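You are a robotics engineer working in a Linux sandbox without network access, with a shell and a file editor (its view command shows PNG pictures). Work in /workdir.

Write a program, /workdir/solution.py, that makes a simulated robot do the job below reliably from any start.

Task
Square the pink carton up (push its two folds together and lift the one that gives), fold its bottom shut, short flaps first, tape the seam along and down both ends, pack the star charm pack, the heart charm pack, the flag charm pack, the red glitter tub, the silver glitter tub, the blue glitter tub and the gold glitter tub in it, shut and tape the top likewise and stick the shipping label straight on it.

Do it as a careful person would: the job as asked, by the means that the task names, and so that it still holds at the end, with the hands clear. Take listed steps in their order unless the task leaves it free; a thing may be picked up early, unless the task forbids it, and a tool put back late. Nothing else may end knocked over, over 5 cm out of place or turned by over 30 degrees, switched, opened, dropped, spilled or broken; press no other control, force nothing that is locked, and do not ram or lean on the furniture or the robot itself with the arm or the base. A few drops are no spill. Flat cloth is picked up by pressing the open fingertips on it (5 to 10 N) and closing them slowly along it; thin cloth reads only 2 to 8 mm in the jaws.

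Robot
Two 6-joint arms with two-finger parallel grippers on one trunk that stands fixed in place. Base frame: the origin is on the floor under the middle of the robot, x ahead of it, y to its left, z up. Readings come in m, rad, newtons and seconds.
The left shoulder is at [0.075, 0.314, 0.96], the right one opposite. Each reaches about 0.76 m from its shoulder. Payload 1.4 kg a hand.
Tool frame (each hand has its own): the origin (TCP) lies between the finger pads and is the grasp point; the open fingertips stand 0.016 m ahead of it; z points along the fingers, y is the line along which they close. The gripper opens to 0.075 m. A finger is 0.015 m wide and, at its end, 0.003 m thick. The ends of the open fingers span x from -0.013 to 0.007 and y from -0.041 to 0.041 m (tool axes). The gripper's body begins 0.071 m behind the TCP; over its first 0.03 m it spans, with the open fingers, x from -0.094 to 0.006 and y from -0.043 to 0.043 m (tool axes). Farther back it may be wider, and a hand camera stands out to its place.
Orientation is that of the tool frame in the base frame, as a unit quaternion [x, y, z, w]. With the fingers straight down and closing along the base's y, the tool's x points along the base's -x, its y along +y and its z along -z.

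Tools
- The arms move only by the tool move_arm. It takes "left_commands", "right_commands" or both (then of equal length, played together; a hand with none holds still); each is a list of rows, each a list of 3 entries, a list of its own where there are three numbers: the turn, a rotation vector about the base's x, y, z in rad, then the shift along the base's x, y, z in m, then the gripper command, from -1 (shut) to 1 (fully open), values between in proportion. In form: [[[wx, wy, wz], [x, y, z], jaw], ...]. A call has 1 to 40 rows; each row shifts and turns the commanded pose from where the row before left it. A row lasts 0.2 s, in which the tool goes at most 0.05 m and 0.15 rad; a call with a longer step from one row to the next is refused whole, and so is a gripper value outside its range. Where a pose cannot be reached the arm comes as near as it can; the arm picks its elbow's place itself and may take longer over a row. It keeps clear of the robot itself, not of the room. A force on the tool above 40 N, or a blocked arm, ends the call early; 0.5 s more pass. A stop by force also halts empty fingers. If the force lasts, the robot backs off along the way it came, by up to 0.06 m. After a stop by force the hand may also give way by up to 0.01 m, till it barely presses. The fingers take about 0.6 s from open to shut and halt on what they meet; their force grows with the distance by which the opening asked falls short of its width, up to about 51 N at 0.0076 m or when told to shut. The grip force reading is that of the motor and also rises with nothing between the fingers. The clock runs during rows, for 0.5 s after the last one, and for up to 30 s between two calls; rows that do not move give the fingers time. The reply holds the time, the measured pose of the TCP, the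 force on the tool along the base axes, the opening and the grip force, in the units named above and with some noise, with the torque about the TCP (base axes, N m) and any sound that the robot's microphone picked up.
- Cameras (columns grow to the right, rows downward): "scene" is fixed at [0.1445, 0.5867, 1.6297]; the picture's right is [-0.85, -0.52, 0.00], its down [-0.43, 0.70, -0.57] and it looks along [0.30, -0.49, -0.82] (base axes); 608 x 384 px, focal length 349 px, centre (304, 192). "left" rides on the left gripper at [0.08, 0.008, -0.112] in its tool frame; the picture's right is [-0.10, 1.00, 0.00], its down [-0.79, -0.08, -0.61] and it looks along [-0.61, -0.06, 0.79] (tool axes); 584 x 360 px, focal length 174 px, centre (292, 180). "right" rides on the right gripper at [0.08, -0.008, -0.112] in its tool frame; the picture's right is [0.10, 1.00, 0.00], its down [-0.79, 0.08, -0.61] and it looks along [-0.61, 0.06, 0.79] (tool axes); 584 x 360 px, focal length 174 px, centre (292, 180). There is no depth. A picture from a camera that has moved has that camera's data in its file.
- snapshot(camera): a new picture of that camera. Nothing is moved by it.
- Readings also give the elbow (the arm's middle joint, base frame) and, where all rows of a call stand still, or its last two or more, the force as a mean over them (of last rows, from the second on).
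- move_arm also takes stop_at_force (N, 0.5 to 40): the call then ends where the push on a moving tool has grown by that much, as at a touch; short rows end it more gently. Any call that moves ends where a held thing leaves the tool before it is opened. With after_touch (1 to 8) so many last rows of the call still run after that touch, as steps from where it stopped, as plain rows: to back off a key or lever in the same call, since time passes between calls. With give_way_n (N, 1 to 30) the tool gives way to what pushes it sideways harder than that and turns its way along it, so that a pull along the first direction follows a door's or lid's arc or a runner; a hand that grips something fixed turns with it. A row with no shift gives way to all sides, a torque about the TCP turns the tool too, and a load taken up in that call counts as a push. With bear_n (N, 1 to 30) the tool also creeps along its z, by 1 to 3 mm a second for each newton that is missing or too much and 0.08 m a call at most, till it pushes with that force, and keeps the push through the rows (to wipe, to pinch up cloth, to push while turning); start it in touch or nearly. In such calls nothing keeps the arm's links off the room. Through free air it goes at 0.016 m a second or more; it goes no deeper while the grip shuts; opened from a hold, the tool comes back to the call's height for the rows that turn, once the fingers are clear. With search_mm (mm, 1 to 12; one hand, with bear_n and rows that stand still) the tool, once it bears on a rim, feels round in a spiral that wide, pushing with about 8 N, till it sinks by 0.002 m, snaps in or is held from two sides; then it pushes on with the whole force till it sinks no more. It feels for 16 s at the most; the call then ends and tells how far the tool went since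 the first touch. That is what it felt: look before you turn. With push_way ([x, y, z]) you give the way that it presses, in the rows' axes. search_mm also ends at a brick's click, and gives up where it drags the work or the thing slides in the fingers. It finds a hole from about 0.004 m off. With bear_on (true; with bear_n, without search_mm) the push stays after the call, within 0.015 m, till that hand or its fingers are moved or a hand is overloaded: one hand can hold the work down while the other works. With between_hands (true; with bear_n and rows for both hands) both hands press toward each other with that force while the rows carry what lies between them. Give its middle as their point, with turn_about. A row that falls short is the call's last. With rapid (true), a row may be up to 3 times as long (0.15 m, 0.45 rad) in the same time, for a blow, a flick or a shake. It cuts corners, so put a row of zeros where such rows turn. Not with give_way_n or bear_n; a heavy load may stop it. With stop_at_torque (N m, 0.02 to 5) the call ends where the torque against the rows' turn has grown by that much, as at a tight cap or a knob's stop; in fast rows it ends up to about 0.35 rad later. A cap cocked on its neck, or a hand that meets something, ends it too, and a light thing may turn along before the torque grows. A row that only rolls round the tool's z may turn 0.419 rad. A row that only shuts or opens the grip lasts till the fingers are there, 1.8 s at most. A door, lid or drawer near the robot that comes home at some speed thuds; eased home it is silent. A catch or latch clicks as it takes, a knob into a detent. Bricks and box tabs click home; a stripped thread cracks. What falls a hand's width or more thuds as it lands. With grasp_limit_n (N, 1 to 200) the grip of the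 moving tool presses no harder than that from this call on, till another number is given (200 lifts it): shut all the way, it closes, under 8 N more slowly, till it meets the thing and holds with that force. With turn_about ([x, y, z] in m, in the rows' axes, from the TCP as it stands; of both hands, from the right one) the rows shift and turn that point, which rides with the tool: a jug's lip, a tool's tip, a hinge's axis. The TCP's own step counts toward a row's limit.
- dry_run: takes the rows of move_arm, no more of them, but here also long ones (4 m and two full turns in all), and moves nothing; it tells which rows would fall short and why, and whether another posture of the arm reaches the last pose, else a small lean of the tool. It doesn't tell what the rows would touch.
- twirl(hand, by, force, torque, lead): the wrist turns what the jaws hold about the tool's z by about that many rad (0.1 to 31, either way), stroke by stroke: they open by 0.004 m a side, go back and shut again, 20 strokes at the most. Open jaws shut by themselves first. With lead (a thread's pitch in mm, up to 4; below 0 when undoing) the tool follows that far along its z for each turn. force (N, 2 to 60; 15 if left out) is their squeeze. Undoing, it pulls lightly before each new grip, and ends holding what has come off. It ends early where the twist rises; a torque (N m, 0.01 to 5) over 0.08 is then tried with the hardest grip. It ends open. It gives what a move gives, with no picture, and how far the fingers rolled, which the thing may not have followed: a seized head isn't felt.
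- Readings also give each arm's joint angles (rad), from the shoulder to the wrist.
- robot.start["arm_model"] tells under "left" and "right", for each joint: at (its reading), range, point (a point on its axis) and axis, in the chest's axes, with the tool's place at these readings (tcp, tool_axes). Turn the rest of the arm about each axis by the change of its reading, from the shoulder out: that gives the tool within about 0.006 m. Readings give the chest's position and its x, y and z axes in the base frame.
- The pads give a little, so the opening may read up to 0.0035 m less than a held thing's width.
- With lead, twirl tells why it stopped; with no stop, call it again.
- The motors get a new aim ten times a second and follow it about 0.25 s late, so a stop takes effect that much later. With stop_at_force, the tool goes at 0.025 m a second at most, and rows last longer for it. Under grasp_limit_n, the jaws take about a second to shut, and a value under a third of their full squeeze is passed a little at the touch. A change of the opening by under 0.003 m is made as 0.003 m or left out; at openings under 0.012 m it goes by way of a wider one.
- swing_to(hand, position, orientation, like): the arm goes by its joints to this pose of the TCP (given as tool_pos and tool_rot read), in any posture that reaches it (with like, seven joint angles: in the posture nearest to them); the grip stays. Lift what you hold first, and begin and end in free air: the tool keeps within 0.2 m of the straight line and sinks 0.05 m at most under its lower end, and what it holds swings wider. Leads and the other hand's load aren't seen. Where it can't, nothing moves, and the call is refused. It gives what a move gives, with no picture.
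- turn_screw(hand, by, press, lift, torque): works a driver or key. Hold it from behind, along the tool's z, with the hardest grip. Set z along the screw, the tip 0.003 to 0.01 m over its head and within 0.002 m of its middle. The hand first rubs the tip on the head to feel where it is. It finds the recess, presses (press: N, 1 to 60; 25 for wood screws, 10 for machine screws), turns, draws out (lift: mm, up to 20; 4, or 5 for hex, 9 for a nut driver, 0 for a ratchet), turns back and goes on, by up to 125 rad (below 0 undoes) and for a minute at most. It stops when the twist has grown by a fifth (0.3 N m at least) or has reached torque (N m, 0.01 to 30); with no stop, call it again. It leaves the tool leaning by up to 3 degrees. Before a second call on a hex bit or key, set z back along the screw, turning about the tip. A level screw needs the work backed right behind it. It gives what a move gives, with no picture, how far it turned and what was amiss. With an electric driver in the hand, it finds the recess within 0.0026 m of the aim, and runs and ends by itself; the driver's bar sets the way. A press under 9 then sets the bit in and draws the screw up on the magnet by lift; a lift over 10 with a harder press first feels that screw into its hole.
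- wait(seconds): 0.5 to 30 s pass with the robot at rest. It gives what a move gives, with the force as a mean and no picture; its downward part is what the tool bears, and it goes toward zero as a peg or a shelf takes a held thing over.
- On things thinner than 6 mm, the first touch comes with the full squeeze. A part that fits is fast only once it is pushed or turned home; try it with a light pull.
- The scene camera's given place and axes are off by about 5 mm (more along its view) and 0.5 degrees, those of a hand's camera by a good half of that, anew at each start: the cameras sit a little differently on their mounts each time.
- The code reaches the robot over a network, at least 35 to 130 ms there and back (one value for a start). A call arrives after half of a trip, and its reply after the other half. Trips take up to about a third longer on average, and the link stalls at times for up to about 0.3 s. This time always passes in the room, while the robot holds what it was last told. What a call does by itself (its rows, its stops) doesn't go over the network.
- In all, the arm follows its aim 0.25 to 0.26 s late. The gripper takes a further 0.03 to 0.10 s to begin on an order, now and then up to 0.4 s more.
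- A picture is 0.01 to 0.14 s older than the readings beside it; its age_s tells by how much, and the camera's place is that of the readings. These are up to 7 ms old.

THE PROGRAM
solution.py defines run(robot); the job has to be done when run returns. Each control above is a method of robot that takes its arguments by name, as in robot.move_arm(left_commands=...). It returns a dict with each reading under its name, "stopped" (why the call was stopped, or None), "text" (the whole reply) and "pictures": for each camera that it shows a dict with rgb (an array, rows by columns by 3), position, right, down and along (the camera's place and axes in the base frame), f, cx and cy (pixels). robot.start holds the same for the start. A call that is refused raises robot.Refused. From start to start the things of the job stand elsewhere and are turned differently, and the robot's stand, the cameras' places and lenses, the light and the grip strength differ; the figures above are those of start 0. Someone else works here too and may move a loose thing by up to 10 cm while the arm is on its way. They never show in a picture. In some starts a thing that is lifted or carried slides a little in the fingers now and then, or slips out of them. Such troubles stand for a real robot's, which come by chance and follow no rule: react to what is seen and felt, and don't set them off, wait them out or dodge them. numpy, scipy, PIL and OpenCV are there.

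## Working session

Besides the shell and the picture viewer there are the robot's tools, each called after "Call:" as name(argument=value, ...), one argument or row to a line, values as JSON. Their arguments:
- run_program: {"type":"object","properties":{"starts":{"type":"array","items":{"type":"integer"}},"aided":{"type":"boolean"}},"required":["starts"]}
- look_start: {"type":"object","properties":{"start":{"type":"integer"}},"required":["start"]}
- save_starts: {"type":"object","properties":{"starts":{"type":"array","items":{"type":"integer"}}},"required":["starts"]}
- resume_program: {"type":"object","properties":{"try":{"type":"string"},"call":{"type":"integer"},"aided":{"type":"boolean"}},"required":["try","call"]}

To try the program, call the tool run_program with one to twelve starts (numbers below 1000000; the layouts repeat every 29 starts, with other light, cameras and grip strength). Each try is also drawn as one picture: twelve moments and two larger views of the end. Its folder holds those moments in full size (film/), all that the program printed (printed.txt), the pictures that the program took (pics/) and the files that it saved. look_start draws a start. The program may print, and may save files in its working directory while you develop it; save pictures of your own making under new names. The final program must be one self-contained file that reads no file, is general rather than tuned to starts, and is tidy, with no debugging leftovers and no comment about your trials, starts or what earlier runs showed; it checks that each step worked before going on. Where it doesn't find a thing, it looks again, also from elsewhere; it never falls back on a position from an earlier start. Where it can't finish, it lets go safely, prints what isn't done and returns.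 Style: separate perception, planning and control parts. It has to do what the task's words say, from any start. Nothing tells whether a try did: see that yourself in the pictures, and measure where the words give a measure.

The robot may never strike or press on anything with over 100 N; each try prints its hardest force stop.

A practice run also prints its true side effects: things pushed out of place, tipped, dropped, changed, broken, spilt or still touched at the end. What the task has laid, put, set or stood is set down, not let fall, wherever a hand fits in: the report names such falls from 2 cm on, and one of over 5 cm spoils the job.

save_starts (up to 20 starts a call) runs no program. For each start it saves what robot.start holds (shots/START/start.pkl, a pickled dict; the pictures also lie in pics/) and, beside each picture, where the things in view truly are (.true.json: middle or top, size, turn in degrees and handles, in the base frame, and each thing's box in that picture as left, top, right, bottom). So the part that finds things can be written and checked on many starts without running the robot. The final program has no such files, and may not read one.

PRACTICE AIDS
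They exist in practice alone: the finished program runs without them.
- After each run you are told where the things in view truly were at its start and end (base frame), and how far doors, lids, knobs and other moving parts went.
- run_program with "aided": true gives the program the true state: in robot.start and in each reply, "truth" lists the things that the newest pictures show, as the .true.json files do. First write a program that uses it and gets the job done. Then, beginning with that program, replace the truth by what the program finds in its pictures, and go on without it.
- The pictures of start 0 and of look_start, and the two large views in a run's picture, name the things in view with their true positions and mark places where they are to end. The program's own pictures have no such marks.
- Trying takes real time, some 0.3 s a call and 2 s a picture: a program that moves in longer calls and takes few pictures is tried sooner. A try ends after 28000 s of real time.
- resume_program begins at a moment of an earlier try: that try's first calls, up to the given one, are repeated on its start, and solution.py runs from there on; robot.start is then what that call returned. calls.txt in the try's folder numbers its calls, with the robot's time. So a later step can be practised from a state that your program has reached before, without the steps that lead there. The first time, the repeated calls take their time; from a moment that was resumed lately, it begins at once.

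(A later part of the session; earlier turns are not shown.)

View /workdir/v/goods.png

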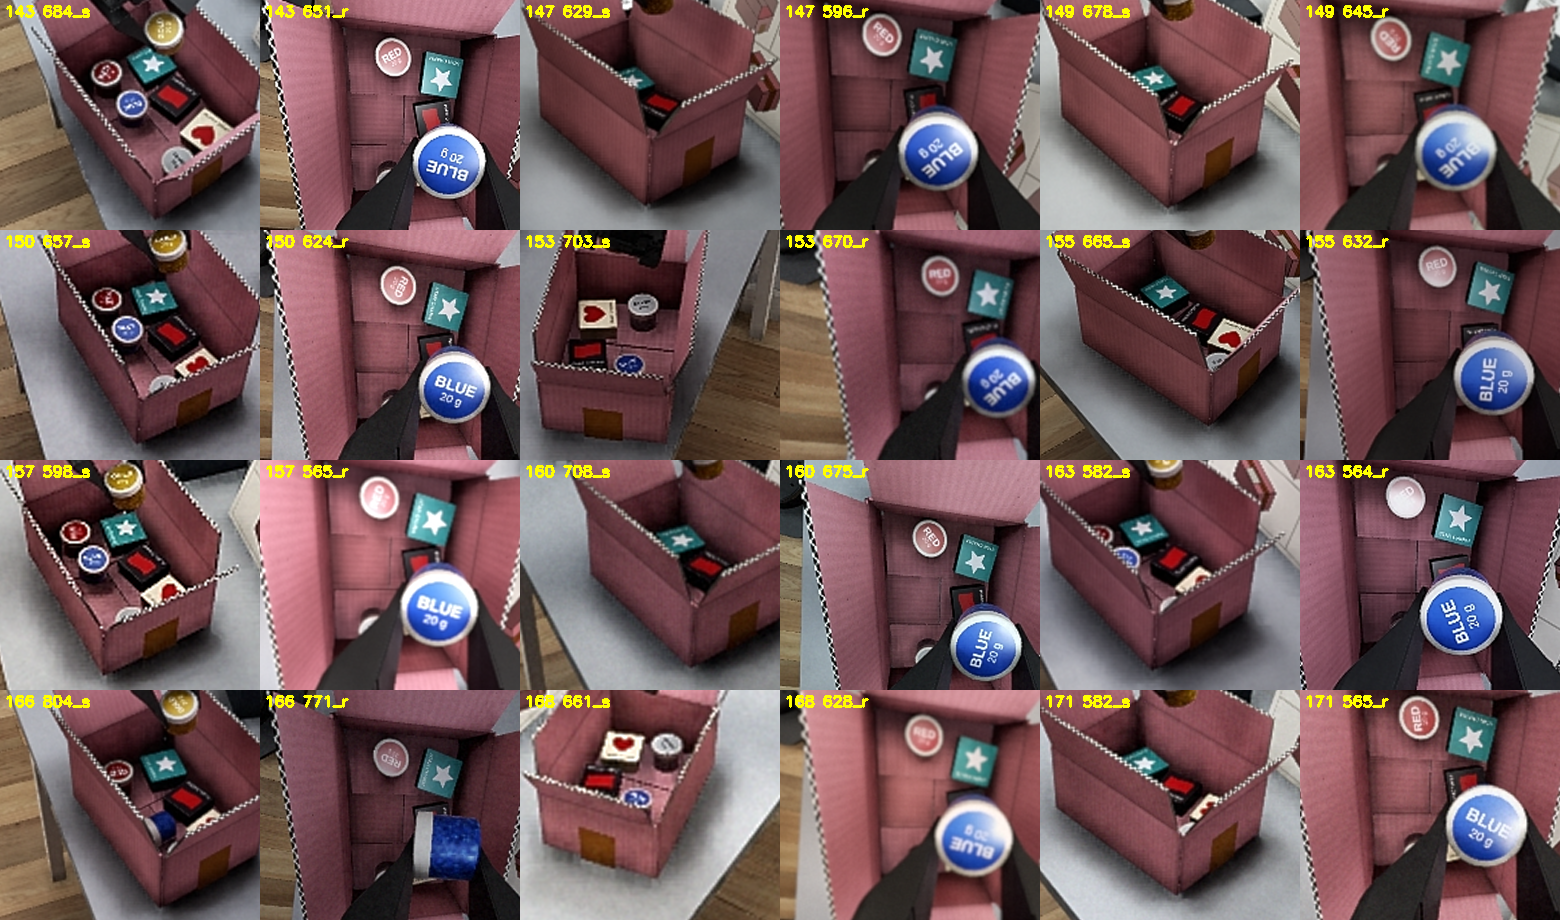

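View /workdir/v/bottom.png

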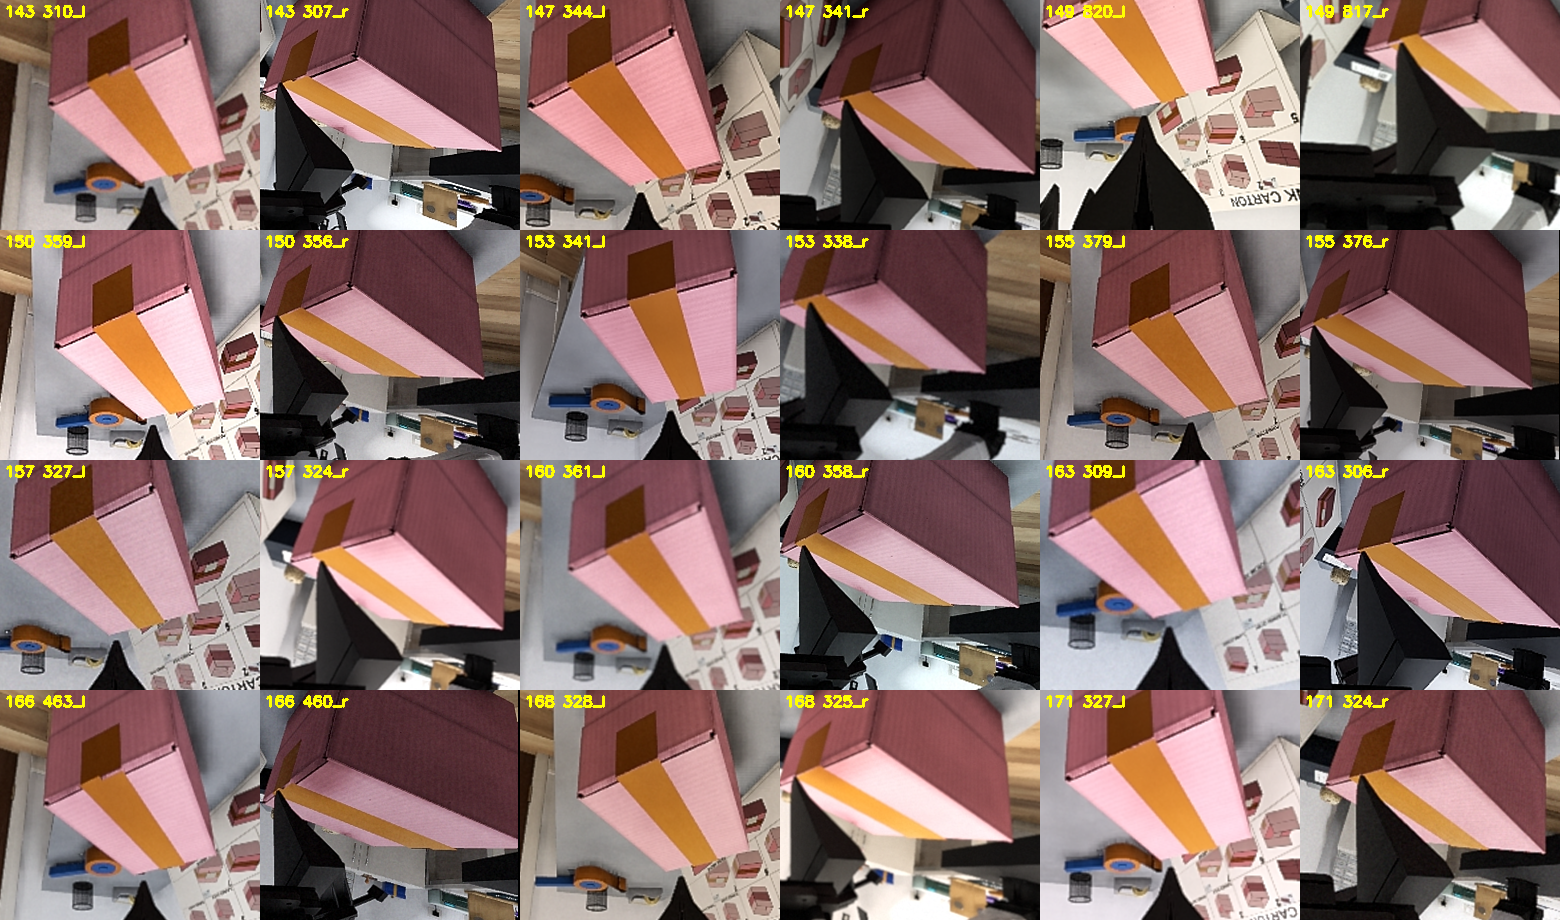

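```bash
cd /workdir && rm -f v/goods.png v/bottom.png; cat inside.py | head -40; (timeout 20 python3 inside.py 081 goods 2>&1 | tail -3); (timeout 20 python3 inside2.py 081 goods 2>&1 | tail -3)
```

```text
import sys,glob,json,os
import numpy as np, cv2
from PIL import Image
# usage: inside.py RUN MODE ; MODE=goods: the last right-hand look before the top is folded ; MODE=bottom: scene look after the bottom tape
run,mode=sys.argv[1:3]; tiles=[]
for d in sorted(glob.glob(f'runs/{run}_start*'),key=lambda d:int(d.split('start')[1])):
    fs=sorted(glob.glob(d+'/pics/*.png'),key=lambda f:int(os.path.basename(f).split('_')[0]))
    num=[int(os.path.basename(f).split('_')[0]) for f in fs]; cam=[f.split('_')[-1][:-4] for f in fs]
    pairs=[i for i in range(len(fs)-2) if cam[i]=='scene' and cam[i+1]=='right']
    if mode=='goods':
        # last (scene,right) pair that is followed by a triple 20..30 pictures later
        k=[i for i in pairs if cam[i+2]=='scene' and 18<=num[i+2]-num[i+1]<=34 and cam[i+3:i+5]==['left','right'] and num[i]<num[-1]-100] or pairs
        use=[fs[k[-1]+1],fs[k[-1]+3]]
    else:
        k=[i for i in range(2,len(fs)-3) if cam[i-1]=='right' and cam[i-2]=='right' and cam[i:i+3]==['scene','left','right'] and num[i]-num[i-1]==2 and num[i-1]-num[i-2]<=3]
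        use=[fs[k[0]+1],fs[k[0]-1]] if mode=='bottom' else [fs[k[-1]+1],fs[k[-1]-1]]
    for f in use:
        im=np.array(Image.open(f).convert('RGB')); J=json.load(open(f[:-3]+'json'))
        v=np.array([0.475,-0.15,{'goods':0.77,'bottom':0.9,'top':0.83}[mode]])-J['position']; z=v@J['along']; x=J['cx']+J['f']*(v@J['right'])/z; y=J['cy']+J['f']*(v@J['down'])/z
        s=260/(2*0.17*J['f']/z)
        t=cv2.warpAffine(im,np.array([[s,0,130-s*x],[0,s,115-s*y]]),(260,230),flags=cv2.INTER_CUBIC)
        cv2.putText(t,d.split('start')[1]+' '+os.path.basename(f)[:5],(4,16),0,0.5,(255,255,0),2); tiles.append(t)
while len(tiles)%6: tiles.append(np.zeros_like(tiles[0]))
Image.fromarray(np.vstack([np.hstack(tiles[i:i+6]) for i in range(0,len(tiles),6)])).save(f'v/{mode}.png')
    use=[fs[k[-1]+1],fs[k[-1]+3]]
            ~^^^^
IndexError: list index out of range
    use=[fs[k[-1]],[f for f,c,n in zip(fs,cam,num) if c=="right" and n<num[k[-1]]-3][-1]]; use=use[:1]+[fs[[i for i in pairs if i<k[-1]][-1]+1]]
            ~^^^^
IndexError: list index out of range
```

```bash
cd /workdir && sed -i "s/^    fs=sorted/    if d.endswith('232'): continue\n    fs=sorted/" inside.py inside2.py && (timeout 20 python3 inside2.py 081 goods & timeout 20 python3 inside.py 081 bottom; wait)
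```

```text
(no output)
```

View /workdir/v/goods.png

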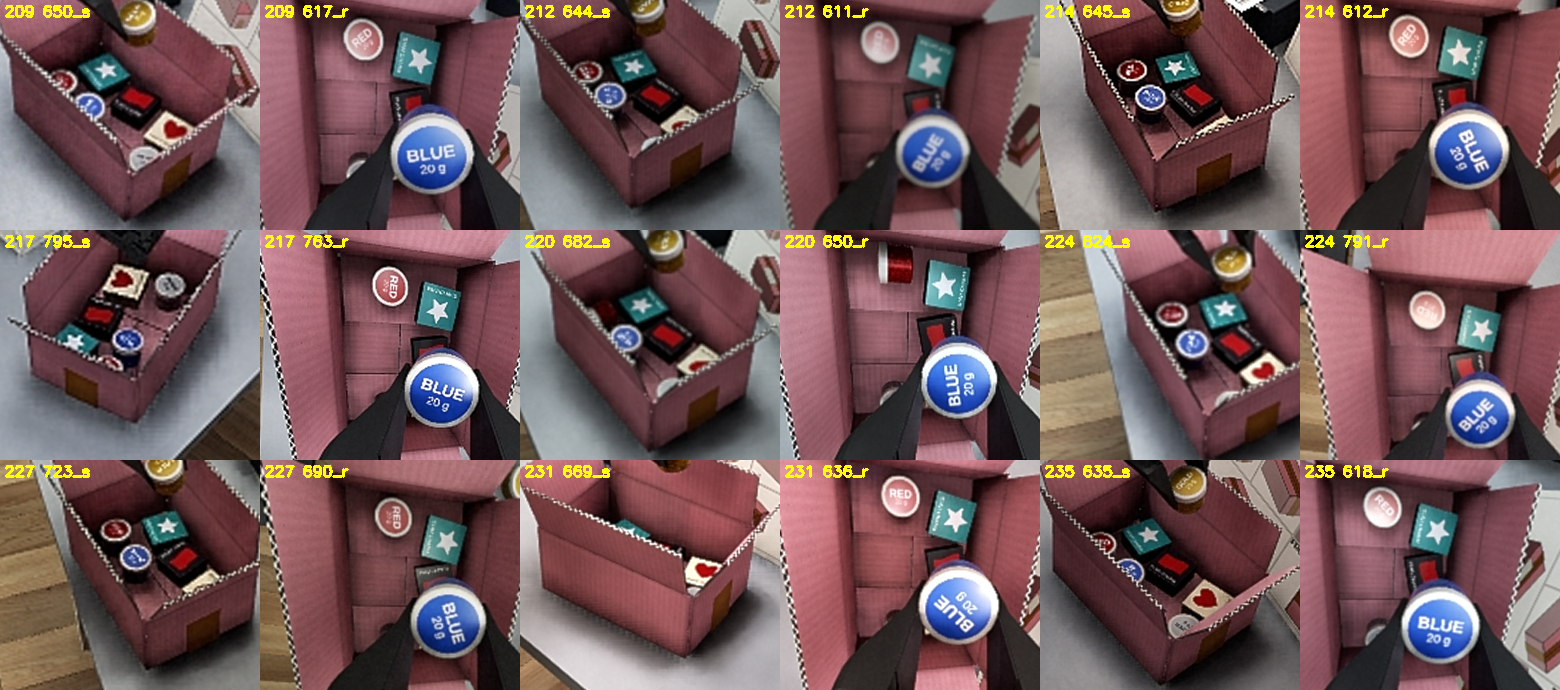

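View /workdir/v/bottom.png

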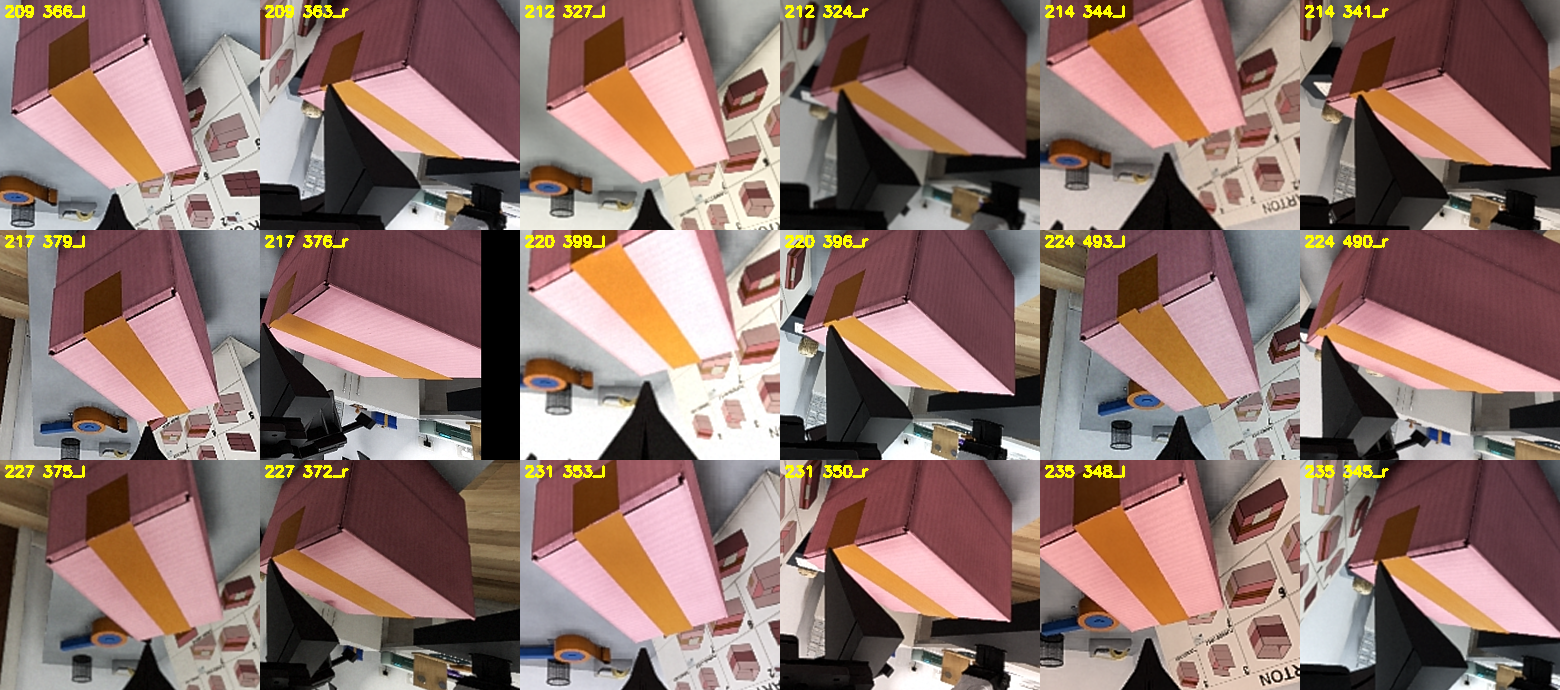

